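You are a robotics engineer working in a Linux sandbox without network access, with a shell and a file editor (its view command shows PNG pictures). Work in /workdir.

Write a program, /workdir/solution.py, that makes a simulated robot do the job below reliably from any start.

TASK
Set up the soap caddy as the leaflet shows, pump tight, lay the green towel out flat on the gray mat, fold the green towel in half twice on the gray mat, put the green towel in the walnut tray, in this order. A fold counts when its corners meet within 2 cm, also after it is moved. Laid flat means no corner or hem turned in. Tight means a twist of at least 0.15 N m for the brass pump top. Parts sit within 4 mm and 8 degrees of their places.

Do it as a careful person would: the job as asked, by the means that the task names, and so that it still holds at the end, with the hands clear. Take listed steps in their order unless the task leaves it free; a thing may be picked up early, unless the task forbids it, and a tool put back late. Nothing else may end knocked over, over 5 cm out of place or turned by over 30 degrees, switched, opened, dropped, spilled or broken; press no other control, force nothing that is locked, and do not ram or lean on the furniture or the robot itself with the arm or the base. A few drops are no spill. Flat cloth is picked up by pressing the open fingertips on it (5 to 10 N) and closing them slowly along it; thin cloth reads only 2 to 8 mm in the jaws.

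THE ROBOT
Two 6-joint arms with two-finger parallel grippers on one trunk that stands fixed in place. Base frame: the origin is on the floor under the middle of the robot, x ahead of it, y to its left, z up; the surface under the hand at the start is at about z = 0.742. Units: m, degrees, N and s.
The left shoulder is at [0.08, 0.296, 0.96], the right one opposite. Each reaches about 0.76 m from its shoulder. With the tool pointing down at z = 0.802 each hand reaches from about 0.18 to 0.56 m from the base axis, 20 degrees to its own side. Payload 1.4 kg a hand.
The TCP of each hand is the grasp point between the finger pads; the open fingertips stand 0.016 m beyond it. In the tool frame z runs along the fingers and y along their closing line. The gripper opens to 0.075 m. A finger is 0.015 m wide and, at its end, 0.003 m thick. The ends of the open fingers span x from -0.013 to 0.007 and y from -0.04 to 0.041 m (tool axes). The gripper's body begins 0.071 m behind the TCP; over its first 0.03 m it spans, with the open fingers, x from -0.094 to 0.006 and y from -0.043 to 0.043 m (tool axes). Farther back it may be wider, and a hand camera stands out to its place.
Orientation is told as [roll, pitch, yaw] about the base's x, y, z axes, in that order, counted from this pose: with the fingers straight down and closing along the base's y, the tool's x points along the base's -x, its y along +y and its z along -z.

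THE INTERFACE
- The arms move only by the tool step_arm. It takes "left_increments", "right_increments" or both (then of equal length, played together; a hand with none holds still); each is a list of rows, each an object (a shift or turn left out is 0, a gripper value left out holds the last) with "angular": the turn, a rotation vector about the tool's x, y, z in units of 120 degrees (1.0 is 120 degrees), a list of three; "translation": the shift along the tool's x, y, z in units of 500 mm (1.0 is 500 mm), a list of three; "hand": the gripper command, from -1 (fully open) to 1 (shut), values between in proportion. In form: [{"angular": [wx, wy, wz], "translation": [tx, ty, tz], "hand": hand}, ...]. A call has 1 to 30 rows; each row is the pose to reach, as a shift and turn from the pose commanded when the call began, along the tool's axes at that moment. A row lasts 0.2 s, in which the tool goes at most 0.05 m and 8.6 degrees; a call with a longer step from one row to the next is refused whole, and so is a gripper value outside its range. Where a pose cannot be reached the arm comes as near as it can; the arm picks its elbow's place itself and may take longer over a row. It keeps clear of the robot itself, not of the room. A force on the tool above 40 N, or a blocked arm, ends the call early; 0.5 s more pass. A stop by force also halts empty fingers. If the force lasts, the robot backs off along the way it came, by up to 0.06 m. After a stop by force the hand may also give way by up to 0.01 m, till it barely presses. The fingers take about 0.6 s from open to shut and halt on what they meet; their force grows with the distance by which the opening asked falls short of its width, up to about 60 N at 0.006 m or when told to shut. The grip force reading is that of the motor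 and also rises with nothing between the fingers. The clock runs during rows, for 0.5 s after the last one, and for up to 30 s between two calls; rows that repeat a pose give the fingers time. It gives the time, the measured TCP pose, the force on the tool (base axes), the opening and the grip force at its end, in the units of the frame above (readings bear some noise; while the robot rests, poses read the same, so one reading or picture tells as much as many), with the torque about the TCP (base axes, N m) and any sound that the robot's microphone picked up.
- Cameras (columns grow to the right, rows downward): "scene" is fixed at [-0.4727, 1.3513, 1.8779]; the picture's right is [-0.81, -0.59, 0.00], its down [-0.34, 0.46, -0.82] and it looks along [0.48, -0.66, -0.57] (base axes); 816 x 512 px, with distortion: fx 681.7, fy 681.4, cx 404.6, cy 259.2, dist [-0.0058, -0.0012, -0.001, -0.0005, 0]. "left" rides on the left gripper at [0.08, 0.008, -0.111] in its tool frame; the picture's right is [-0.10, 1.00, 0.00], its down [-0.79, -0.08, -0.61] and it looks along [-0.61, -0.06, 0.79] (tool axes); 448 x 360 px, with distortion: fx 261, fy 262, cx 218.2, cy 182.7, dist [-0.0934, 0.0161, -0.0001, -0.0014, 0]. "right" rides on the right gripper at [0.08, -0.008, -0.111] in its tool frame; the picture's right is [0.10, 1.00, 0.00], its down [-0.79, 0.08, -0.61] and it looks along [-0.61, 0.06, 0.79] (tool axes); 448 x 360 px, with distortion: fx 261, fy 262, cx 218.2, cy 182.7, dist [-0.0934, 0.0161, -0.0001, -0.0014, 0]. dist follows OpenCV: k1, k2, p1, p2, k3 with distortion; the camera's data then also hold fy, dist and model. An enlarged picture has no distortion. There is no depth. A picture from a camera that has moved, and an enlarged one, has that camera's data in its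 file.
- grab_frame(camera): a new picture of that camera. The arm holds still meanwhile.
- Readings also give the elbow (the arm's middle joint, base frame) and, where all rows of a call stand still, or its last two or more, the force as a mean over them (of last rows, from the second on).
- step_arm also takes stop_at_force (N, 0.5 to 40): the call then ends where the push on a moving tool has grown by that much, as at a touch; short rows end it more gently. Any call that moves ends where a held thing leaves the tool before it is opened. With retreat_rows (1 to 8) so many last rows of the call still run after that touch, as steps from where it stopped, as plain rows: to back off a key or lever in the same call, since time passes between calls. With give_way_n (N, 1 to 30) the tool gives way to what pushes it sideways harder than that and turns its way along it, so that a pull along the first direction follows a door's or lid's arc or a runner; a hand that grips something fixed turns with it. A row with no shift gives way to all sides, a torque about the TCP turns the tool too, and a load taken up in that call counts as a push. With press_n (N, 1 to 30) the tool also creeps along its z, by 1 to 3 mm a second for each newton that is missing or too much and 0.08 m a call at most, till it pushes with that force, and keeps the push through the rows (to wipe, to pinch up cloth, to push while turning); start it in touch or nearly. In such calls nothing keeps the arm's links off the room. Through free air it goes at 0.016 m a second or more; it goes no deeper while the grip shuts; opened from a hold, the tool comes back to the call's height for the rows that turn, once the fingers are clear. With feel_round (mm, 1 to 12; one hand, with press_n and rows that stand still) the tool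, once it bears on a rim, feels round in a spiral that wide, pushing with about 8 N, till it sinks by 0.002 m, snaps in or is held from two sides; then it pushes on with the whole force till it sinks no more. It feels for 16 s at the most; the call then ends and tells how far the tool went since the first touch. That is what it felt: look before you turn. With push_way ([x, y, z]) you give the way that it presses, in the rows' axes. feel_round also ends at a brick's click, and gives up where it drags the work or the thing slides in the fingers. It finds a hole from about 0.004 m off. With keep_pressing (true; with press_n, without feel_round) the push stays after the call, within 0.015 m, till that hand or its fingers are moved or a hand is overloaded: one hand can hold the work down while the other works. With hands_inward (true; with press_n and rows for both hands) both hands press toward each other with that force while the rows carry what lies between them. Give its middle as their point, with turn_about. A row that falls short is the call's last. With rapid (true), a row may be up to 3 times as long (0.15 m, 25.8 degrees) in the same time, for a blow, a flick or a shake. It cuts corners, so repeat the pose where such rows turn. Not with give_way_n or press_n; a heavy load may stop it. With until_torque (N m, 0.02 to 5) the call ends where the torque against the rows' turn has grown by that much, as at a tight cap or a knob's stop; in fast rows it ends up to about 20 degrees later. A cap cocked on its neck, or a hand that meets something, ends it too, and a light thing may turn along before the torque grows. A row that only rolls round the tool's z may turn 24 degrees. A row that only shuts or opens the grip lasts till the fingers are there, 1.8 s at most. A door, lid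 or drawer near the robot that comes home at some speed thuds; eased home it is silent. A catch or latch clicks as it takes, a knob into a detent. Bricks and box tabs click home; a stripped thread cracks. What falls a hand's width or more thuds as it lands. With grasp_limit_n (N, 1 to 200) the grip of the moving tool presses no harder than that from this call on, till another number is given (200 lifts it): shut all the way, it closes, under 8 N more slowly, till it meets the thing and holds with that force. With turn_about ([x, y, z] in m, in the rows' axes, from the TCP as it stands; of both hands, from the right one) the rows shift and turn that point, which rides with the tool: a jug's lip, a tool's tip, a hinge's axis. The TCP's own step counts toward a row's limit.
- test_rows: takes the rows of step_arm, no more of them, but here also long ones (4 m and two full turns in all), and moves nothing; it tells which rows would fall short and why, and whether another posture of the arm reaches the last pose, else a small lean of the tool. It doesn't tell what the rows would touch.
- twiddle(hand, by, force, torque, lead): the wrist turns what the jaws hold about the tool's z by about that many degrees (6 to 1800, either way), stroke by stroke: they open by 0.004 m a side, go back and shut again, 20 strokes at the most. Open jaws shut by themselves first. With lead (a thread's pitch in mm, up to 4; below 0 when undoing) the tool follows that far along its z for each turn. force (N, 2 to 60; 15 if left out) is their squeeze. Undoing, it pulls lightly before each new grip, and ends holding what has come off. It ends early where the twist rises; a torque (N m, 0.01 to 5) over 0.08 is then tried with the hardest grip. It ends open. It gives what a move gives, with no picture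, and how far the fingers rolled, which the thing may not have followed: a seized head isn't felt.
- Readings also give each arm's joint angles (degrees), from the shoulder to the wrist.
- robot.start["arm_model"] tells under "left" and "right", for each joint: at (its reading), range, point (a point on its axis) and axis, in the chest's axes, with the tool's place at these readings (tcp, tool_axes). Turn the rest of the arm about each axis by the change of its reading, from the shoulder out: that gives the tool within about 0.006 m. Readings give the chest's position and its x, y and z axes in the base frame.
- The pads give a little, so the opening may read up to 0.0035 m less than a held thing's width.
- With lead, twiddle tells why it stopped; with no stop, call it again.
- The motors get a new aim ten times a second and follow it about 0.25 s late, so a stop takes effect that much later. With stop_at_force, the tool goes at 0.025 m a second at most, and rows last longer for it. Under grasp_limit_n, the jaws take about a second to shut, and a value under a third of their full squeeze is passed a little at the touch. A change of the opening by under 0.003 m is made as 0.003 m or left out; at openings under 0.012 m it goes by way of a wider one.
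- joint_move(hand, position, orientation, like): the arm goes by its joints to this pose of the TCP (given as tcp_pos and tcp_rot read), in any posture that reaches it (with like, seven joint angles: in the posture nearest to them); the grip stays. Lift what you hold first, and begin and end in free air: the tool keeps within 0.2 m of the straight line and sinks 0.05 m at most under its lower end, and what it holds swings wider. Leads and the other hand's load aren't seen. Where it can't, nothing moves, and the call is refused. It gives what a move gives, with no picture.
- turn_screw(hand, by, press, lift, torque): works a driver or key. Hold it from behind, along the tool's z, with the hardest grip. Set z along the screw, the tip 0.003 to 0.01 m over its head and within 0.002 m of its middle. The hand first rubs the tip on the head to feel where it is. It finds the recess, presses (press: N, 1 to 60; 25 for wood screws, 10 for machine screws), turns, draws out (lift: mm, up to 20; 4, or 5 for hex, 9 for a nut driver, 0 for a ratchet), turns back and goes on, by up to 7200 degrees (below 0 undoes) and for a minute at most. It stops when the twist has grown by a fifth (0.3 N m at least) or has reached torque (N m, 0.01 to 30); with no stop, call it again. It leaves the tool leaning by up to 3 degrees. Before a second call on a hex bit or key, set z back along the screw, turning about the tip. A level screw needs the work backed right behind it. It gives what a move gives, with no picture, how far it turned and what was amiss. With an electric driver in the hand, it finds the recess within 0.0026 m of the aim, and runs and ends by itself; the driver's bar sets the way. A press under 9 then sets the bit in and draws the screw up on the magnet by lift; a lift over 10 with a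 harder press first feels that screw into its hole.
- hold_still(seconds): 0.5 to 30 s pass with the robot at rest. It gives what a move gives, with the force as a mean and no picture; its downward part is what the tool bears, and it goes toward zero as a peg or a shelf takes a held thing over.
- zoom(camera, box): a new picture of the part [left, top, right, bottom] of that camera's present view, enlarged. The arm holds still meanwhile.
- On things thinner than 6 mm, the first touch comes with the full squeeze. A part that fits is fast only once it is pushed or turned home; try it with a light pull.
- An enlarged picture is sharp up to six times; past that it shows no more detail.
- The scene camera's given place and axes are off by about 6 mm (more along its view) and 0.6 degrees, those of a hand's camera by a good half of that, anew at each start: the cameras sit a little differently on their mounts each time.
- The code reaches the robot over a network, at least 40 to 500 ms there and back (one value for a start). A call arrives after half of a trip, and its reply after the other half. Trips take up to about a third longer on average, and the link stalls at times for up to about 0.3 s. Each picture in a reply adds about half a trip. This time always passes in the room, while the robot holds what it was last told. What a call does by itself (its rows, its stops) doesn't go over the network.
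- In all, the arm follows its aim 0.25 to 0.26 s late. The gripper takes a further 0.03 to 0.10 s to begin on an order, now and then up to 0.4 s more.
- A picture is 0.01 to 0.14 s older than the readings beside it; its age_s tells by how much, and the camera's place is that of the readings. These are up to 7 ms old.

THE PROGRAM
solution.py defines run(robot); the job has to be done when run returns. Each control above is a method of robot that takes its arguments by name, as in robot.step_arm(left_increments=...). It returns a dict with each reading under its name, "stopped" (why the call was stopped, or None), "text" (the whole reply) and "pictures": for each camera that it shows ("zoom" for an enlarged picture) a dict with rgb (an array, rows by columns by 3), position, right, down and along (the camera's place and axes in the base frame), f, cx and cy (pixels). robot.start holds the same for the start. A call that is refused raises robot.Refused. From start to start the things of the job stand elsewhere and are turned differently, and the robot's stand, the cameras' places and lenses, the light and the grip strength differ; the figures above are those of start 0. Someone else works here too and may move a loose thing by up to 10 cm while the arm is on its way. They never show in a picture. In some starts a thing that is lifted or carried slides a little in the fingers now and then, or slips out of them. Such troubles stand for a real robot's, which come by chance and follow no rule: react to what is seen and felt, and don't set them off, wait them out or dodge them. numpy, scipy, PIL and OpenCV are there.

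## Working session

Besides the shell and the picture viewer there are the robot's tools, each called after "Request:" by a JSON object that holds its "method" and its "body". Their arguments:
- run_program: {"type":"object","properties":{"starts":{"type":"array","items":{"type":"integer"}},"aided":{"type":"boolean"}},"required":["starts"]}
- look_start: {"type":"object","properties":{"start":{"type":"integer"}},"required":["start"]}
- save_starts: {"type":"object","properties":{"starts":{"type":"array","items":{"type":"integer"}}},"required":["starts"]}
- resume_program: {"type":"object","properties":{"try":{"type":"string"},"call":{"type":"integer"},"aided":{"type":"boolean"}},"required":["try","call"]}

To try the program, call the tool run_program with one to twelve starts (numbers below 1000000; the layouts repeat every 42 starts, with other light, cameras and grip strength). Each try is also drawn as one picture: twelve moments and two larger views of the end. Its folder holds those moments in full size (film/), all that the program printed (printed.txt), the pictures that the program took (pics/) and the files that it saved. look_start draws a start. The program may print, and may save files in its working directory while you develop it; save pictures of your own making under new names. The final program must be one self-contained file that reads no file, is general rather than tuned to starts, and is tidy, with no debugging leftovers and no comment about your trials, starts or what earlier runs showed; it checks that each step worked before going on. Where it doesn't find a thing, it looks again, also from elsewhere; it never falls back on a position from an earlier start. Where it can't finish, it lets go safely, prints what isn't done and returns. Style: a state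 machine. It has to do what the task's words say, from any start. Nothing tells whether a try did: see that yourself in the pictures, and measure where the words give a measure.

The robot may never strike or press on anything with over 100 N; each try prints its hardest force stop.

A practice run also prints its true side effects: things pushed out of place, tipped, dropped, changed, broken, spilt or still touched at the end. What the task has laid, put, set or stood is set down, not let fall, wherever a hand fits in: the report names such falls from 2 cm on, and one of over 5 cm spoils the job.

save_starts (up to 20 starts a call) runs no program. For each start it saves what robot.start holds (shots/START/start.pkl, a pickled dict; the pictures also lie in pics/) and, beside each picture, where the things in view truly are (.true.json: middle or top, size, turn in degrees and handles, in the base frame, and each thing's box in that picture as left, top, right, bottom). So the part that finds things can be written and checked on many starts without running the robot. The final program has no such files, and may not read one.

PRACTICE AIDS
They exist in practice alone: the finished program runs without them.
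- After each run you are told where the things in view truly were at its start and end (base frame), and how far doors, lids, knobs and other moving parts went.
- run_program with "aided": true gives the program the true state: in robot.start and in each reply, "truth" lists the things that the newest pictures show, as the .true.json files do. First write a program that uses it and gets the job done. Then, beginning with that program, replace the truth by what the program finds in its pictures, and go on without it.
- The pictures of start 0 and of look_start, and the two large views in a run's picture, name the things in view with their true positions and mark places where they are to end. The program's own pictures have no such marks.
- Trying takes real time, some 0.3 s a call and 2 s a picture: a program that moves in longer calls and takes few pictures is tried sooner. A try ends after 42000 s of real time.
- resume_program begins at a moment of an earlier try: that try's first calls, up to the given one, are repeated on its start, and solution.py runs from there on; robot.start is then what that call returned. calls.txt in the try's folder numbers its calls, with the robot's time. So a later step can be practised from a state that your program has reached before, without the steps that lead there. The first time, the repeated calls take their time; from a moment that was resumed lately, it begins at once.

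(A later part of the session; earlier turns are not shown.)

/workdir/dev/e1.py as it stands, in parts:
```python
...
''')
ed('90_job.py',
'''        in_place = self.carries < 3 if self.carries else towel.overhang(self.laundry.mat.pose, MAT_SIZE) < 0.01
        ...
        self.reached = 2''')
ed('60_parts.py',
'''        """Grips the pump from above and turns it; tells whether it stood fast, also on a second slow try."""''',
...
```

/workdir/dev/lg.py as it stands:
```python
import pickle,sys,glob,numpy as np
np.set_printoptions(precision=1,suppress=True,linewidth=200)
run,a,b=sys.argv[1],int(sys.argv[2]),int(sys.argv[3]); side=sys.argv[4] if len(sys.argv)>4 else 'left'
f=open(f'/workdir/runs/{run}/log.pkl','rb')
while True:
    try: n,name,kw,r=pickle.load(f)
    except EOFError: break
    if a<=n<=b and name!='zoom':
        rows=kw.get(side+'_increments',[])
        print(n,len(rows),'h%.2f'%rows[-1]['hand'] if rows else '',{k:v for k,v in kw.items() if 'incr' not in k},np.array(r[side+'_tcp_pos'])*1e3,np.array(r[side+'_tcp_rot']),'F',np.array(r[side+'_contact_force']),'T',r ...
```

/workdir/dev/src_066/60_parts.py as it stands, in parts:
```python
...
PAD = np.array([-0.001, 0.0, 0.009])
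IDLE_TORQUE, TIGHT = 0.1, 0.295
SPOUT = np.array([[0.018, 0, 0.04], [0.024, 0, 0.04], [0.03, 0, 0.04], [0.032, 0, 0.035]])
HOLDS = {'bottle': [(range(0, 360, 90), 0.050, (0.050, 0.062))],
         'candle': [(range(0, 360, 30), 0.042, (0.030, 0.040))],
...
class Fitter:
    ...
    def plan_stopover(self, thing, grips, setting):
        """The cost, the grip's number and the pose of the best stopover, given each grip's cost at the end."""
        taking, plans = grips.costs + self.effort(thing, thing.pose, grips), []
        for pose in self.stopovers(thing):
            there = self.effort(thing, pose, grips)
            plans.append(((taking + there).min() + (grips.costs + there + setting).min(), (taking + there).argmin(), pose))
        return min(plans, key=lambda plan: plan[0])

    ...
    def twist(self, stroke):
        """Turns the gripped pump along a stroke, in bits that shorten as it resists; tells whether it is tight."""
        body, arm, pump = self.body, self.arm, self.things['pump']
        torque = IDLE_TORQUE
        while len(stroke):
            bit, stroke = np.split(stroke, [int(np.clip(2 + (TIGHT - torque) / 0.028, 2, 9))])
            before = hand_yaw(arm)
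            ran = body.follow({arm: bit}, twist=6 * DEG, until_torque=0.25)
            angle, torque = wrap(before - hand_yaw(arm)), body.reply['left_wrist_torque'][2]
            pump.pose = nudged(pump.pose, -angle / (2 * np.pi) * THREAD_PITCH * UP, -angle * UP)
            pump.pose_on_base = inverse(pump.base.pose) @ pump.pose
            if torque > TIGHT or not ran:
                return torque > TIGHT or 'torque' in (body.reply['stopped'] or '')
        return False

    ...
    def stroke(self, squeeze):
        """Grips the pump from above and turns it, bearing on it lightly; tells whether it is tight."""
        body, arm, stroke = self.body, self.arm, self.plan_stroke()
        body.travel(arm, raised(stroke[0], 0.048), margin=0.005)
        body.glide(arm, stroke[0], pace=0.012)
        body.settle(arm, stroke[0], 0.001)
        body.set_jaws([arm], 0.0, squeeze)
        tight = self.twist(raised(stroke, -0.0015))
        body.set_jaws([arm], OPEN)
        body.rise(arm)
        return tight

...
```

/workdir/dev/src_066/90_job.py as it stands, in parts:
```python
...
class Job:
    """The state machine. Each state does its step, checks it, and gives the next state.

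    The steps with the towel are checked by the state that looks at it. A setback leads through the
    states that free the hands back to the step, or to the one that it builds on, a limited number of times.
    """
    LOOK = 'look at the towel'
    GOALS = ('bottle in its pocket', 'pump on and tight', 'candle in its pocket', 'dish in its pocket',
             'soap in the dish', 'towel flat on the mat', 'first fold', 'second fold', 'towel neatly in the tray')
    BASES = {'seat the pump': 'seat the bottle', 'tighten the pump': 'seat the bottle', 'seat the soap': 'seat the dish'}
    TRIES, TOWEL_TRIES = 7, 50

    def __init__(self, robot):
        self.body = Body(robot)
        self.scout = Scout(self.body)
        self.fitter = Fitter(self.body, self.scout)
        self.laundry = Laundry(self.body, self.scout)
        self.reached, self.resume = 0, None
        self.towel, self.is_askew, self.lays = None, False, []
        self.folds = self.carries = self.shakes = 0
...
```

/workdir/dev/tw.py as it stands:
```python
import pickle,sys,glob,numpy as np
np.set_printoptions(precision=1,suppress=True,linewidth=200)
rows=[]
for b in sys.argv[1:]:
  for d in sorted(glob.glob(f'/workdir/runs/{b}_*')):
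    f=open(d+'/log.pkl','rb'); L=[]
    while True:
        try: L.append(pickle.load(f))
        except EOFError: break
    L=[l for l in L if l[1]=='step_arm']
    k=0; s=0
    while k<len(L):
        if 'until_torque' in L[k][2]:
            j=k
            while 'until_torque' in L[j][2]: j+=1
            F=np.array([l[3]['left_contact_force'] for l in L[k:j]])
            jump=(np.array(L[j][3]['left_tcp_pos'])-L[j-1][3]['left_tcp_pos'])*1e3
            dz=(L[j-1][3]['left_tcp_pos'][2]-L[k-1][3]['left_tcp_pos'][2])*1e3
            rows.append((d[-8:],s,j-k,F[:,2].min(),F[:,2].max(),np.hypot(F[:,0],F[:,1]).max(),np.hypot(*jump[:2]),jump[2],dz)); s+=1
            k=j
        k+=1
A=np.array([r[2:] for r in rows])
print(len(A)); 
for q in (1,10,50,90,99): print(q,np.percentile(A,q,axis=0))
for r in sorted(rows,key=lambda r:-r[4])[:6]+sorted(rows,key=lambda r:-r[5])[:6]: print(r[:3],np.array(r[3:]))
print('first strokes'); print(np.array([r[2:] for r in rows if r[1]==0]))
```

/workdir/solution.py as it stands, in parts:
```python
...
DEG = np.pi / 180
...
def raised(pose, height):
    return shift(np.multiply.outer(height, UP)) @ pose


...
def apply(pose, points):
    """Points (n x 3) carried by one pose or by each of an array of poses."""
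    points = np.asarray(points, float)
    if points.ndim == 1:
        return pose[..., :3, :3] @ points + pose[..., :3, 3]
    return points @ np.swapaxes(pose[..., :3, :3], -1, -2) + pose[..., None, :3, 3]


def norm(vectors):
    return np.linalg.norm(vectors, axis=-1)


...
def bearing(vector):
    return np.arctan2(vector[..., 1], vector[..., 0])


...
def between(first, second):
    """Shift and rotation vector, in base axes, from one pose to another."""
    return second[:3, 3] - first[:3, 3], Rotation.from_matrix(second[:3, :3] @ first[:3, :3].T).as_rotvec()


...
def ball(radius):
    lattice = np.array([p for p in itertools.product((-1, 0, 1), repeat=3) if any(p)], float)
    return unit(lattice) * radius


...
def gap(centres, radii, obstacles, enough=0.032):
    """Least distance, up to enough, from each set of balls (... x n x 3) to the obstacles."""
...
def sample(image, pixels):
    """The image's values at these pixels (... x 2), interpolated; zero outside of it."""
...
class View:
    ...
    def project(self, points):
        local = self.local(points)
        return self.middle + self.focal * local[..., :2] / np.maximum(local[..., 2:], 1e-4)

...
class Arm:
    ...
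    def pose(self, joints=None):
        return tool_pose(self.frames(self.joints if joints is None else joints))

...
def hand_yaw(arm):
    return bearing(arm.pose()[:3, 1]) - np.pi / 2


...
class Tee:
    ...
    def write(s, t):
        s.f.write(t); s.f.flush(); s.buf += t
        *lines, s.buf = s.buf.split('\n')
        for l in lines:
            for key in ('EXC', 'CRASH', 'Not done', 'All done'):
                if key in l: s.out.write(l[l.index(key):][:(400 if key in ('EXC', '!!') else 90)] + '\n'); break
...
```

```bash
cd /workdir/dev && cat src/30_vision.py
```

```text
# ---------------------------------------------------------------- pictures

WHOLE_VIEW = [0, 0, 448, 360]
OPPONENT = np.array([[3.0, -3.0, 0.0], [0.0, 2.0, -2.0], [1 / 3, 1 / 3, 1 / 3]], np.float32)
HUE = np.array([[1.0, -1.0, 0.0], [0.0, 1.0, -1.0], [1 / 3, 1 / 3, 1 / 3]], np.float32)
ANY_WOOD = np.array([(0.18, 0.36, 4.9), (0.14, 0.15, 0.65)], np.float32)


def blur(image, sigma):
    return cv2.GaussianBlur(image, (0, 0), sigma)


def sample(image, pixels):
    """The image's values at these pixels (... x 2), interpolated; zero outside of it."""
    flat = np.clip(pixels.reshape(-1, 2), -1e4, 1e4).astype(np.float32)
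    padded = np.zeros((len(flat) // 1024 + 1, 1024, 2), np.float32)
    padded.reshape(-1, 2)[:len(flat)] = flat
    values = cv2.remap(image, padded, None, cv2.INTER_LINEAR)
    return values.reshape((-1,) + image.shape[2:])[:len(flat)].reshape(pixels.shape[:-1] + image.shape[2:])


def disc(radius):
    return cv2.getStructuringElement(cv2.MORPH_ELLIPSE, (2 * radius + 1, 2 * radius + 1))


class View:
    """One picture of a hand's camera, with the best knowledge of where it was taken from."""
    SLACK = np.array([0.003, 0.002, 0.002, 0.003, 0.003, 0.003])

    def __init__(self, picture, arm, earlier_woods):
        rig = arm.rig
        self.rig, self.opening = rig, arm.width
        self.rgb = blur(np.asarray(picture['rgb'], np.float32), 0.7)
        self.focal, self.middle = picture['f'], np.array([picture['cx'], picture['cy']]) - 0.5
        self.joints = backward(rig.side, stated_camera(picture) @ inverse(rig.stated_mount))
        self.play, self.slack = arm.play, arm.slack
        self.update()
        self.free = self.beside_gripper()
        self.hue = np.log(blur(self.rgb, 0.8) + 4) @ HUE.T
        self.wood = self.table_colour(earlier_woods)
        self.cache = {}

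    def update(self):
        self.basis = self.rig.basis(self.joints, self.play)
        frames = link_frames(self.rig.side, self.joints + self.basis @ self.rig.values[:Rig.OWN] + self.slack)
        self.pivots, self.axes = joint_axes(frames)
        self.tool = tool_pose(frames)
        self.camera = self.tool @ self.rig.mount()
        self.eye = self.camera[:3, 3]

    def coarse(self):
        """The same view in a third of its size."""
        small = copy.copy(self)
        small.rgb, small.hue, small.free = (blur(image, 1.0)[::3, ::3] for image in (self.rgb, self.hue, self.free))
        small.focal, small.middle, small.cache = self.focal / 3, self.middle / 3, {}
        return small

    def local(self, points):
        return (points - self.eye) @ self.camera[:3, :3]

    def project(self, points):
        local = self.local(points)
        return self.middle + self.focal * local[..., :2] / np.maximum(local[..., 2:], 1e-4)

    def rays(self, pixels):
        flat = (np.asarray(pixels, float) - self.middle) / self.focal
        return unit(flat @ self.camera[:3, :2].T + self.camera[:3, 2])

    def on_level(self, pixels, height):
        rays = self.rays(pixels)
        return self.eye + rays * ((height - self.eye[2]) / np.minimum(rays[..., 2:], -1e-6))

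    def beside_gripper(self):
        """1 where the picture shows the room, 0 at its border and where it shows the hand itself."""
        free = np.zeros(self.rgb.shape[:2], np.uint8)
        free[1:-1, 1:-1] = 1
        palm = block((0.1, 0.1 + self.opening / 3, 0.03), 0.001, -0.094) - [0.044, 0, 0]
        fingers = finger_points(self.opening).reshape(2, -1, 3)
        hulls = [palm] + [f[f[:, 0] > -0.05] for f in fingers] + [f[f[:, 2] < -0.027] for f in fingers]
        for points in hulls:
            pixels = np.round(self.project(apply(self.tool, points))).astype(np.int32)
            cv2.fillConvexPoly(free, cv2.convexHull(pixels), 0)
        margin = 0.011 if self.rig.values.any() else 0.04
        return cv2.erode(free, disc(int(self.focal * margin) + 1)).astype(np.float32)

    def blank(self, balls):
        """Leaves out the part of the picture that these balls cover."""
        for centre, radius, depth in zip(balls.centres, balls.radii, self.local(balls.centres)[:, 2]):
            if depth > 0.5 * norm(centre - self.eye):
                size = self.focal * (radius + 0.008) * norm(centre - self.eye) / depth ** 2
                cv2.circle(self.free, np.round(self.project(centre)).astype(int).tolist(), int(size), 0, -1)

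    def table_colour(self, earlier):
        """Colour of the table's wood in this picture; that of the earlier pictures where little of it shows."""
        usual, spread = (np.median(earlier, 0), (0.08, 0.11, 0.5)) if len(earlier) > 4 else ANY_WOOD
        rows, columns = np.mgrid[0:self.rgb.shape[0]:4, 0:self.rgb.shape[1]:4]
        spots = self.on_level(np.stack([columns, rows], -1), TABLE)
        hue = self.hue[rows, columns]
        wood = (self.free[rows, columns] > 0) & (spots[..., 0] > 0.3) & (spots[..., 0] < 0.85)
        wood &= (np.abs(spots[..., 1]) < 0.7) & (np.abs(hue - usual) < spread).all(-1)
        return np.median(hue[wood], 0) if wood.sum() > 400 else usual

    def likeness(self, colour):
        """From 0 to 1 for each pixel: whether its colour lies within these bounds."""
        key = np.asarray(colour).tobytes()
        if key not in self.cache:
            hue = self.hue - self.wood
            inside = np.minimum(hue - colour[0], colour[1] - hue) / [0.02, 0.04, 0.15]
            self.cache[key] = np.clip(inside.min(-1) + 0.5, 0, 1).astype(np.float32)
        return self.cache[key]

    def edge_field(self):
        """Strength and direction of the picture's edges, as a vector of the doubled angle."""
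        if 'edges' not in self.cache:
            tones = np.log(blur(self.rgb, 1.4) + 15) @ OPPONENT.T
            across, down = cv2.Sobel(tones, cv2.CV_32F, 1, 0), cv2.Sobel(tones, cv2.CV_32F, 0, 1)
            xx, yy, xy = (across ** 2).sum(-1), (down ** 2).sum(-1), (across * down).sum(-1)
            self.cache['edges'] = np.stack([xx - yy, 2 * xy], -1) / (xx + yy + 0.04)[..., None]
        return self.cache['edges']

    def in_sight(self, points, solids):
        seen = np.ones(points.shape[:-1], bool)
        for solid in solids:
            seen &= ~solid.hides(self.eye, points)
        return seen

    def shows(self, points, solids=()):
        return (sample(self.free, self.project(points)) > 0.99) & self.in_sight(points, solids)

    def share_of(self, thing, solids):
        """How much of the thing's outline this view shows."""
        seen = self.shows(self.outline(thing, thing.pose)[0], solids)
        return seen.sum() / (len(seen) + 1)

    def outline(self, thing, pose, spacing=5):
        """Points on the thing's outline and rims: places, outward directions in the picture, pieces.

        Rim points have the piece number -1.
        """
        places, outwards, numbers, hulls = [np.zeros((0, 3))], [np.zeros((0, 2))], [np.zeros(0, int)], []
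        for number, piece in enumerate(thing.pieces):
            world = apply(pose, piece)
            world = world[self.local(world)[:, 2] > 0.01]
            if len(world) < len(piece):
                continue
            pixels = self.project(world)
            ring = cv2.convexHull(pixels.astype(np.float32), returnPoints=False)[:, 0]
            following = np.roll(ring, -1)
            sides = pixels[following] - pixels[ring]
            normals = unit(sides[:, ::-1] * [1, -1])
            run = np.concatenate([[0], np.cumsum(norm(sides))])
            count = int(np.clip(run[-1] / spacing, 6, 90))
            stations = (np.arange(count) + 0.5) * run[-1] / count
            side = np.searchsorted(run, stations) - 1
            part = (stations - run[side]) / np.diff(run)[side]
            near, far = self.local(world[ring[side]])[:, 2], self.local(world[following[side]])[:, 2]
            part = (part * near / (part * near + (1 - part) * far))[:, None]
            places.append(world[ring[side]] * (1 - part) + world[following[side]] * part)
            outwards.append(normals[side])
            numbers.append(np.full(count, number))
            hulls.append((number, normals, (normals * pixels[ring]).sum(-1)))
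        places, outwards, numbers = np.vstack(places), np.vstack(outwards), np.concatenate(numbers)
        keep = np.ones(len(places), bool)
        for number, normals, levels in hulls if len(hulls) > 1 else ():
            keep &= (numbers == number) | ((self.project(places) @ normals.T - levels).max(-1) > 1.5)
        places, outwards, numbers = places[keep], outwards[keep], numbers[keep]
        rim = apply(pose, thing.rims[:, :3])
        if len(rim) and unit(self.eye - rim[0]) @ pose[:3, 2] > 0.25:
            out = thing.rims[:, 3:] @ pose[:3, :3].T * 1e-4
            normals = unit((self.project(rim + np.cross(out, pose[:3, 2])) - self.project(rim))[:, ::-1] * [1, -1])
            normals *= np.sign(((self.project(rim + out) - self.project(rim)) * normals).sum(-1))[:, None]
            places, outwards = np.vstack([places, rim]), np.vstack([outwards, normals])
            numbers = np.concatenate([numbers, np.full(len(rim), -1)])
        return places, outwards, numbers

    def edge_marks(self, thing, reach, solids):
        """Finds the picture's edges within reach (pixels) of the thing's expected ones.

        Gives the thing's own points, the pixels found, their directions, and how many were sought.
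        """
        places, outwards, numbers = self.outline(thing, thing.pose)
        seen = self.shows(places, solids)
        places, outwards, is_rim = places[seen], outwards[seen], numbers[seen] < 0
        pixels = self.project(places)
        steps = np.arange(-reach - 1, reach + 1.01, 0.25)
        track = pixels[:, None] + outwards[:, None] * steps[:, None]
        sideways = outwards[:, None, ::-1] * [1, -1]
        profile = sum(sample(self.rgb, track + sideways * k) for k in (-1.5, 0, 1.5)) / 3
        change = ((profile[:, 8:] - profile[:, :-8]) / (profile.mean(1, keepdims=True) + 15)) @ OPPONENT.T
        strength = np.where(is_rim[:, None], change[..., 2], norm(change))
        peaks = (strength >= np.roll(strength, 1, 1)) & (strength >= np.roll(strength, -1, 1))
        peaks[:, [0, -1]] = False
        weighed = strength * peaks * np.exp(-0.5 * (steps[4:-4] / reach) ** 2)
        found = pixels + outwards * steps[4:-4][weighed.argmax(1)][:, None]
        good = (weighed.max(1) > 0.045) & (sample(self.free, found) > 0.99)
        return apply(inverse(thing.pose), places[good]), found[good], outwards[good], len(places)

    def match(self, thing, pose, offsets, solids):
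        """Sum of the evidence along the outline for each offset of the pose, and the points counted."""
        places, outwards, numbers = self.outline(thing, pose, 6)
        seen = self.in_sight(places, solids)
        outwards, numbers = outwards[seen], numbers[seen]
        pixels = self.project(places[seen] + offsets[:, None])
        free = sample(self.free, pixels) > 0.9
        doubled = np.stack([outwards[:, 0] ** 2 - outwards[:, 1] ** 2, 2 * outwards.prod(-1)], -1)
        edge = (sample(self.edge_field(), pixels) * doubled).sum(-1)
        like = self.likeness(thing.colour)
        step = sample(like, pixels - 2.5 * outwards) - sample(like, pixels + 2.5 * outwards)
        plain = (numbers < 0) | (numbers == 5)
        return (np.where(plain, edge, (edge + step) / 2) * free).sum(-1), free.sum(-1)


def stated_camera(picture):
    pose = shift(picture['position'])
    pose[:3, :3] = Rotation.from_matrix(np.stack([picture[k] for k in ('right', 'down', 'along')], -1)).as_matrix()
    return pose


def others(things, *but):
    """The solids of all things that are known, but for the given ones."""
    return [solid for thing in things if thing not in but for solid in thing.solids()]


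def evidence(views, thing, pose, solids, offsets=np.zeros((1, 3))):
    """How well the pictures bear out the thing at each offset of the pose: about 0 to 1."""
    sums, counts = zip(*(view.match(thing, pose, offsets, solids) for view in views))
    return sum(sums) / (sum(counts) + 15)


def best_pose(views, thing, poses, solids, span, step, plane=np.eye(3)[:2]):
    """The best of these poses, each tried at offsets up to span in a plane, and its evidence."""
    ticks = np.arange(-round(span / step), round(span / step) + 1) * step
    offsets = np.stack(grid(ticks, ticks), -1) @ plane
    scores = np.array([evidence(views, thing, pose, solids, offsets) for pose in poses])
    which, where = np.unravel_index(scores.argmax(), scores.shape)
    return shift(offsets[where]) @ poses[which], scores.max()


def ranked(tries):
    return sorted(tries, key=lambda pair: -pair[1])


class Chart:
    """A grid on a level plane, onto which pictures are laid."""

    def __init__(self, low, high, height, cell):
        self.low, self.height, self.cell = np.array(low, float), height, cell
        x, y = np.meshgrid(np.arange(low[0], high[0], cell), np.arange(low[1], high[1], cell))
        self.points = np.stack([x, y, np.full(x.shape, height)], -1)

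    def place(self, cells):
        cells = np.asarray(cells, float)
        return np.concatenate([self.low + cells * self.cell, np.full(cells.shape[:-1] + (1,), self.height)], -1)

    def cells(self, places):
        return (places[..., :2] - self.low) / self.cell

    def votes(self, views, colour, solids=()):
        """For each cell, how many pictures show the colour there, and how many show the cell at all."""
        total, count = np.zeros((2,) + self.points.shape[:2], np.float32)
        for view in views:
            seen = view.shows(self.points, solids)
            total += sample(view.likeness(colour), view.project(self.points)) * seen
            count += seen
        return total, count

    def patches(self, views, colour, width, number, solids=()):
        """The likeliest middles of a patch of this colour and width."""
        total, count = self.votes(views, colour, solids)
        share = total / (count + 0.5)
        score = blur(share, 0.3 * width / self.cell) - 0.7 * blur(share, 0.8 * width / self.cell)
        found = []
        for _ in range(number):
            _, top, _, cell = cv2.minMaxLoc(score)
            if top > 0.03:
                found.append(self.place(cell))
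            cv2.circle(score, cell, int(0.8 * width / self.cell), -1.0, -1)
        return found


# ---------------------------------------------------------------- fitting

def firmness(spread, axes=np.eye(3)):
    """Inverse covariance of a pose from its spread along and about these axes."""
    frame = np.kron(np.eye(2), axes)
    return frame @ np.diag(1 / np.square(spread)) @ frame.T


UNSURE = firmness([0.1, 0.1, 0.0001, 0.001, 0.001, 0.5])
ON_TABLE = firmness([0.02, 0.02, 0.0001, 0.001, 0.001, 0.3])
STEADY = firmness([0.002, 0.002, 0.0001, 0.001, 0.001, 0.03])
ROLLING = firmness([0.01, 0.01, 0.0005, 0.05, 0.05, 0.1])
ANY_WAY = firmness([0.01, 0.01, 0.01, 0.2, 0.2, 0.1])
FINGER_APEX = np.array([0.0055, 0.0018, 0.0155])


def usual_freedom(thing):
    """How firmly a thing at rest keeps its pose in a fit."""
    if thing.name == 'candle' and abs(thing.pose[2, 2]) > 0.9:
        return firmness([0.02, 0.02, 0.0001, 0.001, 0.001, 0.001])
    return ROLLING if thing.name == 'pump' else ON_TABLE


def fingertip_marks(views):
    """Where one hand's open fingertips show in whole views, as (tool point, pixel) pairs."""
    first = views[0]
    steady = np.percentile([view.rgb.mean(-1) for view in views], 75, axis=0).astype(np.float32)
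    marks = []
    for way in (-1, 1):
        tip = (FINGER_APEX + [0, first.opening / 2, 0]) * [1, way, 1]
        window = first.project(apply(first.tool, tip)) + np.stack(np.meshgrid(*[np.arange(-16, 16, 0.125)] * 2), -1)
        patch = sample(steady, window)
        dark = patch < (np.median(patch[:40]) + np.percentile(patch[-40:], 12)) / 2
        _, labels, stats, _ = cv2.connectedComponentsWithStats(dark.astype(np.uint8))
        if len(stats) > 1:
            finger = labels == 1 + stats[1:, cv2.CC_STAT_AREA].argmax()
            row = finger.any(1).argmax()
            if row > 8:
                marks.append((tip, window[row, int(np.nonzero(finger[row:row + 16])[1].mean())]))
    return marks


class Fit:
    """Least squares that brings the things' edges onto those in the pictures.

    It varies the poses of the loose things (a dict of their firmness), each picture's own small
    joint errors unless the cameras count as known, and the calibration of the given rigs.
    """

    def __init__(self, views, loose, fixed, scenery, rigs=(), known_cameras=False):
        self.views, self.loose, self.scenery = views, loose, scenery
        self.things = list(loose) + list(fixed)
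        self.rigs, self.slack_views = list(rigs), [] if known_cameras else views
        self.first_pose = {thing: thing.pose for thing in loose}
        self.columns, self.size = {}, 0
        for owner in [*self.rigs, *self.slack_views, *loose]:
            count = len(Rig.SPREAD) if owner in self.rigs else 6
            self.columns[owner] = np.arange(self.size, self.size + count)
            self.size += count
        self.tips = []
        for rig in self.rigs:
            whole = [view for view in views if view.rig is rig and view.focal < 300]
            self.tips += [(whole[0], *mark) for mark in fingertip_marks(whole)]

    def run(self, reaches=(5, 3, 2)):
        for reach in reaches:
            marks = [(view, thing, *view.edge_marks(thing, reach, others(self.scenery, thing))[:3])
                     for view in self.views for thing in self.things]
            self.solve([mark for mark in marks if len(mark[2]) > 5], max(0.6, reach / 4))

    def solve(self, marks, tolerance, rounds=3):
        for _ in range(rounds):
            self.matrix, self.slope = np.zeros((self.size, self.size)), np.zeros(self.size)
            self.add_priors()
            for view, thing, points, pixels, outwards in marks:
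                self.add_marks(view, thing, apply(thing.pose, points), pixels, outwards, tolerance)
            for view, tip, pixel in self.tips:
                self.add_marks(view, None, apply(view.tool, [tip, tip]), np.array([pixel, pixel]), np.eye(2), 20)
            self.take_step(-np.linalg.solve(self.matrix, self.slope))

    def add(self, columns, matrix, slope):
        self.matrix[np.ix_(columns, columns)] += matrix
        self.slope[columns] += slope

    def add_priors(self):
        for rig in self.rigs:
            self.add(self.columns[rig], rig.firmness(), rig.firmness() @ rig.values)
        for view in self.slack_views:
            self.add(self.columns[view], np.diag(View.SLACK ** -2), view.slack / View.SLACK ** 2)
        for thing, firm in self.loose.items():
            self.add(self.columns[thing], firm, firm @ np.concatenate(between(self.first_pose[thing], thing.pose)))

    def add_marks(self, view, thing, places, pixels, outwards, tolerance):
        """Adds edge marks of a thing or, without one, marks of the hand's own fingers."""
        local = view.local(places)
        miss = ((view.project(places) - pixels) * outwards).sum(-1)
        pull = np.hstack([outwards, -(outwards * local[:, :2]).sum(-1, keepdims=True) / local[:, 2:]])
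        pull *= view.focal / local[:, 2:]
        world_pull = pull @ view.camera[:3, :3].T
        by_joint = -np.einsum('njk,nk->nj', np.cross(view.axes, places[:, None] - view.pivots), world_pull)
        by_joint *= thing is not None
        blocks = {view: by_joint, view.rig: np.hstack([by_joint @ view.basis, -pull, -np.cross(local, pull)])}
        if thing in self.loose:
            blocks[thing] = np.hstack([world_pull, np.cross(places - thing.pose[:3, 3], world_pull)])
        owners = [owner for owner in blocks if owner in self.columns]
        if owners:
            slopes = np.hstack([blocks[owner] for owner in owners])
            weight = (1 if thing else 6) / (1 + (miss / tolerance) ** 2)
            self.add(np.concatenate([self.columns[owner] for owner in owners]),
                     slopes.T * weight @ slopes, slopes.T * weight @ miss)

    def take_step(self, step):
        for rig in self.rigs:
            rig.values = rig.values + step[self.columns[rig]]
        for view in self.slack_views:
            view.slack = view.slack + step[self.columns[view]]
            view.update()
        for thing in self.loose:
            thing.pose = nudged(thing.pose, *step[self.columns[thing]].reshape(2, 3))


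def scan(views, thing, middles, yaws, solids):
    """The best pose of a large thing that stands within 0.08 of any of the middles, and its evidence."""
    rough = [view.coarse() for view in views]
    poses = raised(turn('z', yaws), TABLE)
    tries = [best_pose(rough, thing, shift(middle * [1, 1, 0]) @ poses, solids, 0.08, 0.01) for middle in middles]
    finer = turn('z', np.arange(-2, 3) * 2 * DEG)
    tries = [best_pose(views, thing, pose @ finer, solids, 0.009, 0.003) for pose, _ in ranked(tries)[:3]]
    return ranked(tries + [(None, 0.0)])[0]


def calibrate(rig, views, anchors, loose):
    """First calibration of an arm, from the things that show in its still unsure pictures.

    The anchors are sought in each picture by itself; those among them that are loose may move too.
    """
    marks = []
    for view, thing in itertools.product(views, anchors):
        yaws = bearing(thing.pose[:3, 0]) + np.arange(-12, 13, 6) * DEG
        pose, score = scan([view], thing, [thing.centre()], yaws, ROBOT_BODY)
        if score > 0.35:
            places, outwards, _ = view.outline(thing, pose, 20)
            seen = view.shows(places)
            marks.append((view, thing, apply(inverse(pose), places[seen]), view.project(places[seen]), outwards[seen]))
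    if len(marks) < 4:
        raise Setback(f'the {rig.side} camera found too little to calibrate on')
    fit = Fit(views, {thing: UNSURE for thing in loose}, [t for t in anchors if t not in loose], anchors, [rig])
    for tolerance in (20, 5, 2):
        fit.solve(marks, tolerance)
    for view in views:
        view.free = view.beside_gripper()
    fit.run((6, 4, 2))


def attitudes(thing, tumbled):
    """The ways in which a thing may rest, each with the turns about the upright that tell it apart."""
    flat, quarter = np.eye(4), np.pi / 2
    if thing.name == 'pump':
        return [(turn('y', 101 * DEG) @ turn('z', roll * DEG), np.arange(0, 360, 12)) for roll in (79, 281)]
    half_turn = np.arange(0, 180, 9)
    usual = {'bottle': half_turn[:10], 'stand': half_turn[:10], 'candle': [0],
             'caddy': np.arange(0, 360, 6)}.get(thing.name, half_turn)
    fallen = {'bottle': [turn('y', quarter)], 'candle': [turn('y', quarter)],
              'soap': [turn('y', quarter)], 'dish': [turn('y', quarter), turn('y', np.pi)]}
    return [(flat, usual)] + [(attitude, half_turn) for attitude in fallen.get(thing.name, []) if tumbled]


def seek(views, thing, scenery, area, floor=TABLE, tumbled=False):
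    """Looks for a thing that rests on a floor between two corners; gives its pose and the evidence."""
    solids = others(scenery, thing)
    size = np.ptp(thing.points, axis=0)
    heights = {'pump': [0.015], 'bottle': [0.07] + [0.04] * tumbled}.get(thing.name, [0.9 * size[2]])
    width = 0.03 if thing.name == 'pump' else size[:2].mean()
    spots = [spot for height in heights
             for spot in Chart(*area, floor + height, 0.004).patches(views, thing.colour, width, 3, solids)]
    best, model = (None, 0.0), copy.copy(thing)
    for spot in spots:
        near = sorted((v for v in views if v.shows(spot[None], solids)[0]), key=lambda v: norm(v.eye - spot) / v.focal)
        for attitude, yaws in attitudes(thing, tumbled) if near else ():
            rest = thing.resting(attitude, floor)
            if thing.name == 'pump':
                rest = shift(-apply(rest, UP * 0.015) * [1, 1, 0]) @ rest
            poses = shift(spot * [1, 1, 0]) @ turn('z', np.array(yaws) * DEG) @ rest
            model.pose, score = best_pose(near[:4], thing, poses, solids, max(0.015, width / 6), 0.003)
            if score > max(0.15, 0.7 * best[1]):
                fit = Fit(near, {model: ON_TABLE}, (), [t for t in scenery if t is not thing], known_cameras=True)
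                fit.run((8, 4, 2) if width > 0.1 else (4, 2))
                best = ranked([best, (model.pose, evidence(near, thing, model.pose, solids)[0])])[0]
        if best[1] > 0.6:
            break
    return best
```

```bash
cd /workdir/dev && cat src/50_scout.py; sed -n 272,320p src/70_cloth.py; sed -n 1,22p src/80_towel.py; cat x.py
```

```text
# ---------------------------------------------------------------- finding things

RINGS = ((0.2, 0.98, 0), (0.3, 1.04, 12), (0.35, 1.09, 30))
SWINGS = {'left': ((-40, 15, 70), (55, 20, -20), (-25, 5, 35)), 'right': ((-40, 5), (5, -25, -55), (-50, -15))}
PARTS = ('bottle', 'candle', 'stand', 'dish', 'soap', 'pump')
ROOM_TO_THE_RIGHT = 0.59
TABLE_AREA = ((0.12, -0.75), (0.9, 0.85))
TIPPINGS = [0 * UP, *heading(np.arange(8) * np.pi / 4) * 11 * DEG, *heading(np.arange(12) * np.pi / 6) * 22 * DEG]
TILES = np.stack(grid(np.arange(0.3, 0.8, 0.15), np.arange(-0.6, 0.7, 0.15), [TABLE]), -1)


def glimpse(views, thing):
    """Finds a large thing roughly, in single pictures of an arm that is not calibrated yet."""
    tries = []
    for view in views:
        middles = TILES[norm(TILES - view.on_level([224, 70], TABLE)) < 0.2]
        tries.append(scan([view], thing, middles, np.arange(0, 360, 10) * DEG, ROBOT_BODY))
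    thing.pose, score = ranked(tries)[0]
    if score < 0.35:
        raise Setback(f'the {thing.name} was not found')


class Scout:
    """Finds the things with the hands' cameras, and calibrates the arms on them."""

    def __init__(self, body):
        self.body, self.things = body, body.things
        self.scenery = list(body.things.values())

    def sweep(self, arm):
        """Views of all of the table on the arm's side."""
        views = []
        for ring, swings in zip(RINGS, SWINGS[arm.side]):
            for swing in swings:
                self.body.travel(arm, self.body.posture(arm, swing, *ring))
                views.append(self.body.picture(arm))
        return views

    def circle(self, arm, thing, distances, slant, width=None):
        """Views of a thing from different sides."""
        views, target = [], thing.centre()
        for distance in distances:
            self.body.aim(arm, target, distance, views, slant, thing)
            views.append(self.body.picture(arm, *((target, width) if width else ())))
        return views

    def find(self, views, thing, tumbled=False):
        """Sets the pose of a thing from these views, or clears it; gives the evidence."""
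        solids = self.body.solids(thing) + ROBOT_BODY
        stand, caddy, bottle = (self.things[name] for name in ('stand', 'caddy', 'bottle'))
        if np.ptp(thing.points) > 0.15:
            tries = [scan(views, thing, TILES, np.arange(-28, 29, 7) * DEG, solids)]
        else:
            tries = [seek(views, thing, self.scenery, TABLE_AREA, TABLE, tumbled)]
        if tumbled and thing.name in PARTS and caddy.pose is not None:
            area = caddy.pose[:2, 3] + [[-0.09], [0.09]]
            tries.append(seek(views, thing, self.scenery, area, TABLE + CADDY_HEIGHT, tumbled))
        holders = (stand, STAND_HEIGHT), (bottle, THREAD_START), (bottle, THREAD_END)
        for holder, height in holders if thing.name == 'pump' else ():
            if holder.pose is not None:
                poses = holder.pose @ shift(height * UP) @ turn('z', np.arange(0, 360, 10) * DEG)
                tries.append(best_pose(views, thing, poses, solids, 0.03, 0.003))
        pose, score = ranked(tries)[0]
        thing.pose = pose if score > 0.15 else None
        return score

    def survey_left(self):
        """Calibrates the left arm on the caddy and finds what stands around it."""
        arm, caddy = self.body.left, self.things['caddy']
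        self.body.park(self.body.right)
        views = self.sweep(arm)
        glimpse(views[:6], caddy)
        views += self.circle(arm, caddy, [0.3, 0.22] * 4, 25 * DEG)
        calibrate(arm.rig, views, [caddy], [caddy])
        for name in ('leaflet', 'mat'):
            self.find(views[:9], self.things[name])
        for name in PARTS:
            self.find(views, self.things[name])
        loose = {thing: usual_freedom(thing) for thing in self.scenery if thing.pose is not None}
        Fit(views, loose, (), self.scenery, [arm.rig]).run((6, 3, 2))
        del self.body.unseen['table']
        if self.things['leaflet'].pose is not None:
            del self.body.unseen['ahead']

    def survey_right(self):
        """Calibrates the right arm on the tray and on what the left arm has seen: the mat and the caddy."""
        body, mat, tray = self.body, self.things['mat'], self.things['tray']
        body.unseen['table'] = OVER_THE_TABLE
        body.park(body.left)
        views = self.sweep(body.right)
        glimpse(views[:4], tray)
        views += self.circle(body.right, tray, [0.32, 0.25] * 3, 25 * DEG)
        calibrate(body.right.rig, views, [mat, tray], [tray])
        views += self.circle(body.right, mat, [0.42, 0.3] * 3, 25 * DEG)
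        Fit(views, {tray: ON_TABLE}, [mat, self.things['caddy']], self.scenery, [body.right.rig]).run((10, 6, 3, 2))
        body.unseen['right'] = Solid(shift([0.5, mat.pose[1, 3] - ROOM_TO_THE_RIGHT - 0.5, 1]), (2, 1, 2))
        del body.unseen['table']

    def find_spout(self, views, span=180):
        pump = self.things['pump']
        spout = Thing('spout', pump.colour, pump.pieces[3:5], [])
        poses = pump.pose @ turn('z', np.arange(-span, span + 1, 4) * DEG)
        lowest = apply(poses, spout.points)[..., 2].min(1)
        poses = poses[lowest >= min(TABLE - 0.003, lowest.max())]
        pose, score = best_pose(views, spout, poses, self.body.solids(pump) + pump.solids()[:2], 0, 1)
        if score > 0.2:
            pump.pose = pose

    def find_wick(self, arm, views):
        """Turns the candle's pose over if the end that shows best belies it: only the top has the wick."""
        candle, views = self.things['candle'], list(views)
        for _ in range(4):
            facing = [unit(view.eye - candle.centre()) @ candle.pose[:3, 2] for view in views]
            best = np.abs(facing).argmax()
            if abs(facing[best]) > 0.5:
                break
            self.body.aim(arm, candle.centre(), 0.21, views[2:], 55 * DEG, candle)
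            views.append(self.body.picture(arm, candle.centre(), 0.14))
        end = apply(candle.pose, ball(0.003) * np.linspace(0, 1, 8)[:, None, None] + 2 * candle.middle * (facing[best] > 0))
        redness = sample(views[best].hue[..., 0], views[best].project(end))
        print(' wick', facing[best], np.median(redness) - redness.min())  # DEV
        if (np.median(redness) - redness.min() > 0.14) != (facing[best] > 0):
            candle.pose = candle.pose @ shift(2 * candle.middle) @ turn('x', np.pi)

    def refit(self, views, thing, pose, freedom, reaches):
        """Fits a thing in these views, starting from a pose; gives its new pose and the evidence."""
        before, thing.pose = thing.pose, pose
        caddy = self.things['caddy']
        anchors = [caddy] if thing.base else []
        Fit(views, {thing: freedom}, anchors, self.scenery, known_cameras=len(views) == 1).run(reaches)
        if thing.name == 'pump' and thing is not self.body.left.held:
            self.find_spout(views)
        pose, thing.pose = thing.pose, before
        return pose, evidence(views, thing, pose, self.body.solids(thing))[0]

    def confirm(self, views, thing):
        """Fits a thing anew, from two views on also tipped; tells whether it is still about where it was."""
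        solids = self.body.solids(thing)
        shifted = best_pose(views, thing, [thing.pose], solids, 0.006, 0.001)[0]
        pose, score = self.refit(views, thing, shifted, usual_freedom(thing), (6, 3, 2))
        print('confirm', thing.name, round(score, 2), end=' ')  # DEV
        if len(views) > 1:
            poses = [nudged(thing.pose, rise * UP, tip) for tip in TIPPINGS for rise in (0, 0.005, 0.01)]
            start = pose if score > 0.6 else best_pose(views, thing, poses, solids, 0.012, 0.002)[0]
            tipped, better = self.refit(views, thing, start, ANY_WAY, (10, 6, 3, 2))
            print(round(better, 2), np.concatenate(between(pose, tipped))[2:5] * 1e3, end=' ')  # DEV
            is_propped = gap(apply(tipped, thing.points), 0.0, solids) < 0.006
            if better > score + 0.07 and (is_propped or norm(between(pose, tipped)[1]) < 3 * DEG or thing.name == 'pump'):
                pose, score = tipped, better
        print(np.concatenate(between(thing.pose, pose))[[0, 1, 2, 5]] * 1e3)  # DEV
        if score >= 0.3:
            thing.pose = pose
        return score >= 0.3

    def is_gone(self, views, thing):
        """Whether these views show the thing's place, and show it empty."""
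        solids = self.body.solids(thing) + ROBOT_BODY
        shown = [view for view in views if norm(view.eye - thing.centre()) < 0.45
                 and view.share_of(thing, solids) > 0.6]
        return bool(shown) and best_pose(shown, thing, [thing.pose], solids, 0.004, 0.001)[1] < 0.25

    def search(self, arm, thing, views):
        """Finds a thing that is not where it was: in these views, else from higher up, else all over the table."""
        self.body.unseen['table'] = OVER_THE_TABLE
        last = np.append((arm.pose() if thing.pose is None else thing.pose)[:2, 3], TABLE + 0.03)
        thing.pose, views = None, list(views)
        self.follow_bases()
        for distance in (0.3, 0.36):
            self.body.aim(arm, last, distance, views[-1:])
            views.append(self.body.picture(arm))
        if self.find(views, thing, tumbled=True) < 0.4:
            views += self.sweep(arm)
            if self.find(views, thing, tumbled=True) < 0.2:
                raise Setback(f'the {thing.name} was not found')
        self.follow_bases()
        del self.body.unseen['table']

    def follow_bases(self):
        for thing in self.scenery:
            if thing.base:
                thing.pose = None if thing.base.pose is None else thing.base.pose @ thing.pose_on_base

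    def refresh_caddy(self, views):
        """Fits the caddy anew, which the work on it may have shifted, and takes its parts along."""
        caddy = self.things['caddy']
        before = caddy.pose  # DEV
        Fit(views, {caddy: STEADY}, (), self.scenery).run((8, 4, 2))
        print('caddy', round(evidence(views, caddy, caddy.pose, self.body.solids(caddy))[0], 2), np.concatenate(between(before, caddy.pose))[[0, 1, 5]] * 1e3, end=' ')  # DEV
        self.follow_bases()

    def doubtful_parts(self, arm):
        """The names of the seated parts that a look at the whole caddy does not bear out."""
        views = self.circle(arm, self.things['caddy'], (0.27, 0.27), 25 * DEG, 0.24)
        self.refresh_caddy(views)
        scores = {name: best_pose(views, part, [part.pose], self.body.solids(part), 0.002, 0.001)[1]
                  for name, part in self.things.items() if part.base}
        print('check', {name: round(score, 2) for name, score in scores.items()})  # DEV
        return [name for name, score in scores.items() if score < 0.3]

    def inspect(self, arm, thing):
        """Looks closely at a part from two sides, and checks that what stands around it is still there."""
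        views = []
        self.follow_bases()
        for _ in range(4):
            if thing.pose is None:
                self.search(arm, thing, views)
            views, closer = [], []
            for _ in range(2):
                self.body.aim(arm, thing.centre(), 0.21, views, 20 * DEG, thing)
                views.append(self.body.picture(arm))
                closer.append(self.body.picture(arm, thing.centre(), 0.14))
            around = [self.things[name] for name in ('caddy',) + PARTS if name != thing.name]
            gone = [other for other in around if not other.base and (other.pose is None or self.is_gone(views, other))]
            for lost in gone:
                print('lost', lost.name)  # DEV
                self.search(arm, lost, views)
            if thing.base:
                self.refresh_caddy(views + closer)
            if self.confirm(closer, thing):
                return self.find_wick(arm, closer) if thing.name == 'candle' else None
            print('lost', thing.name)  # DEV
            thing.base = None
            self.search(arm, thing, views)
        raise Setback(f'the {thing.name} could not be made out')


            turns = hand_yaw(arm) + np.linspace(0, wrap(yaws[arm] - hand_yaw(arm)) if yaws else 0, len(moments))
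            courses[arm] = self.course(arm, path, turns, paths.get(self.body.other(arm)))
        for poses in zip(*courses.values()) if len(ways) == 2 else ():
            one, other = (arm.obstacle(arm.solve(pose)) for arm, pose in zip(courses, poses))
            if gap(one.centres, one.radii, [other]) < 0.005:
                raise Setback('the hands would meet')
        self.carry(courses, pace)
        for arm in ways if len(ways) == 2 else ():
            self.note_pull(arm, courses[arm][-1])

    def carry(self, courses, pace):
        if not self.body.follow(courses, pace=pace) or min(arm.width for arm in courses) < EMPTY:
            raise Setback('the towel slipped or caught on something')

    def note_pull(self, arm, goal):
        """Taut cloth holds a hand back from its goal; the next move must not add that to the command again."""
        away = unit(fingertips(arm) - fingertips(self.body.other(arm)))
        behind = max(between(arm.pose(), goal)[0] @ away, 0.0)
        arm.wind = arm.wind + arm.solve(shift(behind * away) @ arm.pose()) - arm.solve(arm.pose())

    def let_go(self, arms, opening=0.045):
        self.body.set_jaws(arms, opening, wait=3)
        for arm in arms:
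            self.body.rise(arm)

    def stand_by(self, arm):
        """Swings the arm out of the other's way, as far as there is room."""
        swings = np.arange(-10, 26, 5)
        poses = np.array([self.body.posture(arm, swing, 0.26, 0.99, 10) for swing in swings])
        self.go_to_best(arm, poses, self.strain(arm, poses, OPEN) - 0.01 * swings)

    def lookout(self, arm, upward=0.0):
        """A view of the mat from high over the hand's half of it."""
        mat = self.body.things['mat'].pose[:3, 3]
        height, tilt = grid(np.arange(0.28, 0.43, 0.01), np.arange(0, 31, 5) * DEG)
        eyes = mat + np.stack([-0.16 - height * np.tan(tilt + 3 * DEG), 0.15 * arm.way + 0 * tilt, height], -1)
        poses = hand_pose(eyes, 0, tilt + upward) @ shift(-arm.rig.mount()[:3, 3])
        arm.opening = 0.015
        self.go_to_best(arm, poses, self.strain(arm, poses, 0.02) + tilt - 8 * height)
        return self.body.picture(arm)


# ---------------------------------------------------------------- spreading, folding and stowing the towel

HANDY_REACH = 0.42
NEAREST_HEM = 0.222
CORNER_GAP = 0.0205
CARRYING_RESERVE = 0.002


class Laundry:
    """The steps with the towel. Paths are given as (ahead, left, up) from the middle of the working place."""

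    def __init__(self, body, scout):
        self.body, self.scout, self.hands = body, scout, Hands(body)
        self.mat, self.tray = body.things['mat'], body.things['tray']
        self.both = (body.left, body.right)

    def centre(self):
        """Where the flat towel's middle is to lie: on the mat, as handy for the arms as that allows."""
        middle = on_mat(self.mat.pose[:3, 3])
        return middle + np.clip((HANDY_REACH * AHEAD - middle) * [0.35, 0.1, 0], -0.015, 0.022)

    def lies_well(self, patch):
def own(rec): return np.array(true_of(rec,'towel')['own_corners'])
def tell(rec,tag=''):
    g=true_of(rec,'towel')
    if g: print('!!',rec.n,tag,str((own(rec)*1e3).astype(int).tolist()).replace(', ',','),g.get('lies_open'),g.get('top_z'))
def scene(rec,at,w=.5,tag=''):
    p=pickle.load(open('/workdir/shots/%d/start.pkl'%(int(os.getcwd().split('start')[-1])%42),'rb'))['pictures']['scene']
    l=apply(inverse(stated_camera(p)),np.array(at,float)); u=np.array([p['cx'],p['cy']])+p['f']*l[:2]/l[2]; h=p['f']*w/l[2]/2
    rec.zoom(camera='scene',box=[int(v) for v in (u[0]-1.24*h,u[1]-h,u[0]+1.24*h,u[1]+h)])
_pinit=Patch.__init__
def _logged_patch(s,views,*a,**k):
    _pinit(s,views,*a,**k)
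    if not os.getcwd().startswith('/workdir/runs'): return
    W=[v.shows(s.chart.points)*1. for v in views]
    im=sum(sample(v.rgb,v.project(s.chart.points))*w[...,None] for v,w in zip(views,W))/np.maximum(sum(W),1)[...,None]
    im=np.clip(im[:,:,::-1]*1.3,0,255).astype(np.uint8).copy()
    for P,c in ((s.outline,(255,255,0)),(s.unsure,(0,0,255))):
        u=np.round(s.chart.cells(P)).astype(int)[::3]; im[u[:,1],u[:,0]]=c
    im=im.transpose(1,0,2)[::-1,::-1]; im=im[100:300,70:330].copy() if len(im)>300 else np.pad(cv2.resize(im,(200,200)),((0,0),(30,30),(0,0))); cv2.putText(im,str(views[-1].n),(2,12),0,.45,(0,255,255),1)
    cv2.imwrite('patch_%04d.png'%views[-1].n,im)
Patch.__init__=_logged_patch
Job.TOWEL_TRIES=18
def note(s,tag,level=0):
    rec=s.body.robot; g=true_of(rec,'towel'); t=''
    if g:
        c=own(rec); t=str(((c-s.centre())*1e3).astype(int).tolist()).replace(' ','')+' %.2f'%g['lies_open']
        if tag.startswith('look f1'): t=str(((c[[0,1]]-c[[3,2]])*np.sign(c[0,2]-c[3,2])*1e3)[np.argsort(-c[:2,1]),:2].round().astype(int).tolist())
        if tag.startswith(('look f2','tray')):
            u=unit((c.mean(0)-g['centre'])*[1,1,0]); sg=np.sign(u[1]); u=heading(bearing(u)+sg*35*DEG); d=(c[np.argsort(c[:,2])]-c.mean(0))*1e3
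            t='out %s far %s spread %.0f'%((d@u).round(),(d@np.cross(u,UP)*sg).round(),cdist(d[:,:2],d[:,:2]).max())
        if tag.startswith('look f0'): print(t); t='%.2f'%g['lies_open']
    print('!!' if level>1 else '--',rec.n,tag,t)
    if level==1: scene(rec,s.centre()+.08*UP,.5)

def peek(s,v,corner,ways,layers,outer,upper):
    print('!!',v.n,'peek %s/%.0f'%((outer*1e3).round(),norm(outer-upper)*1e3))
    pickle.dump((v.n,v.camera,v.focal,v.middle,corner,*ways,own(s.body.robot),layers),open('peek.pkl','ab'))
```

```bash
cd /workdir/dev && python - <<'E'
import re
def sub(f,a,b):
    s=open('src/'+f).read(); assert s.count(a)==1,(f,a); open('src/'+f,'w').write(s.replace(a,b))
sub('60_parts.py','''        """Turns the gripped pump along a stroke, in bits that shorten as it resists; tells whether it is tight."""
        body, arm, pump = self.body, self.arm, self.things['pump']
        torque = IDLE_TORQUE
        while len(stroke):
            bit, stroke = np.split(stroke, [int(np.clip(2 + (TIGHT - torque) / 0.028, 2, 9))])
            before = hand_yaw(arm)
''','''        """Turns the gripped pump along a stroke, in bits that shorten as it resists; tells whether it is tight.

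        The thread sets the hand's height; the hand only keeps bearing on it lightly.
        """
        body, arm, pump = self.body, self.arm, self.things['pump']
        torque = IDLE_TORQUE
        while len(stroke):
            bit, stroke = np.split(stroke, [int(np.clip(2 + (TIGHT - torque) / 0.028, 2, 9))])
            sink = 0.001 * np.clip(1 - body.reply['left_contact_force'][2] / LIGHT_PUSH, -1, 1)
            bit, before = raised(bit, arm.pose()[2, 3] - sink - bit[0, 2, 3]), hand_yaw(arm)
''')
sub('60_parts.py','IDLE_TORQUE, TIGHT = 0.1, 0.295\n','IDLE_TORQUE, TIGHT = 0.1, 0.295\nLIGHT_PUSH = 3.0\n')
sub('60_parts.py','"""Grips the pump from above and turns it, bearing on it lightly; tells whether it is tight."""','"""Grips the pump from above and turns it; tells whether it is tight."""')
sub('60_parts.py','self.twist(raised(stroke, -0.0015))','self.twist(stroke)')
sub('60_parts.py','''            plans.append(((taking + there).min() + (grips.costs + there + setting).min(), (taking + there).argmin(), pose))
''','''            first, second = taking + there, grips.costs + there + setting
            plans.append((first.min() + second.min(), first.argmin(), pose))
''')
sub('90_job.py','''    BASES = {'seat the pump': 'seat the bottle', 'tighten the pump': 'seat the bottle', 'seat the soap': 'seat the dish'}
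''','''    BASES = {'seat the pump': 'seat the bottle', 'tighten the pump': 'seat the bottle',
             'seat the soap': 'seat the dish'}
''')
sub('50_scout.py','''        end = apply(candle.pose, ball(0.003) * np.linspace(0, 1, 8)[:, None, None] + 2 * candle.middle * (facing[best] > 0))
        redness = sample(views[best].hue[..., 0], views[best].project(end))
''','''        end = ball(0.003) * np.linspace(0, 1, 8)[:, None, None] + 2 * candle.middle * (facing[best] > 0)
        redness = sample(views[best].hue[..., 0], views[best].project(apply(candle.pose, end)))
''')
sub('50_scout.py','''            is_propped = gap(apply(tipped, thing.points), 0.0, solids) < 0.006
            if better > score + 0.07 and (is_propped or norm(between(pose, tipped)[1]) < 3 * DEG or thing.name == 'pump'):
''','''            may_lean = thing.name == 'pump' or gap(apply(tipped, thing.points), 0.0, solids) < 0.006
            if better > score + 0.07 and (may_lean or norm(between(pose, tipped)[1]) < 3 * DEG):
''')
E
python build.py final; awk 'length>120{print FILENAME": "FNR": "length}' ../solution.py; grep -n "DEV\|print(" ../solution.py; python - <<'E'
import ast,re,collections
s=open('/workdir/solution.py').read(); t=ast.parse(s)
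names=collections.Counter(re.findall(r'[A-Za-z_]\w*',s))
for n in ast.walk(t):
    if isinstance(n,(ast.FunctionDef,ast.ClassDef)) and names[n.name]<2: print('unused def',n.name)
for n in t.body:
    if isinstance(n,ast.Assign):
        for x in ast.walk(n.targets[0]):
            if isinstance(x,ast.Name) and names[x.id]<2: print('unused const',x.id)
# unused locals / args
for f in ast.walk(t):
    if isinstance(f,ast.FunctionDef):
        st={x.id for x in ast.walk(f) if isinstance(x,ast.Name) and isinstance(x.ctx,ast.Store)}|{a.arg for a in f.args.args}
        ld={x.id for x in ast.walk(f) if isinstance(x,ast.Name) and isinstance(x.ctx,ast.Load)}
        u=st-ld-{'_','self'}
        if u: print(f.name,u)
import builtins
glob={x.id for n in t.body if isinstance(n,ast.Assign) for x in ast.walk(n) if isinstance(x,ast.Name) and isinstance(x.ctx,ast.Store)}|{n.name for n in t.body if isinstance(n,(ast.FunctionDef,ast.ClassDef))}|{(a.asname or a.name) for n in t.body if isinstance(n,(ast.Import,ast.ImportFrom)) for a in n.names}
for c in t.body:
  for f in ([c] if isinstance(c,ast.FunctionDef) else c.body if isinstance(c,ast.ClassDef) else []):
    if isinstance(f,ast.FunctionDef):
        st={x.id for x in ast.walk(f) if isinstance(x,ast.Name) and isinstance(x.ctx,ast.Store)}|{a.arg for a in ast.walk(f) if isinstance(a,ast.arg)}|{x.name for x in ast.walk(f) if isinstance(x,(ast.FunctionDef,ast.ExceptHandler))}
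        ld={x.id for x in ast.walk(f) if isinstance(x,ast.Name) and isinstance(x.ctx,ast.Load)}
        u=ld-st-glob-set(dir(builtins))
        if u: print('undefined',f.name,u)
E
wc ../solution.py
```

```text
2613:                print(f'Setback in "{state}": {trouble}')
2616:        print('Not done: ' + ', '.join(missing) if missing else 'All done')
  2620  15412 131368 ../solution.py
```

```bash
cd /workdir/dev && cp -r src src_067 && cp ../solution.py final_067.py
```

```text
(no output)
```

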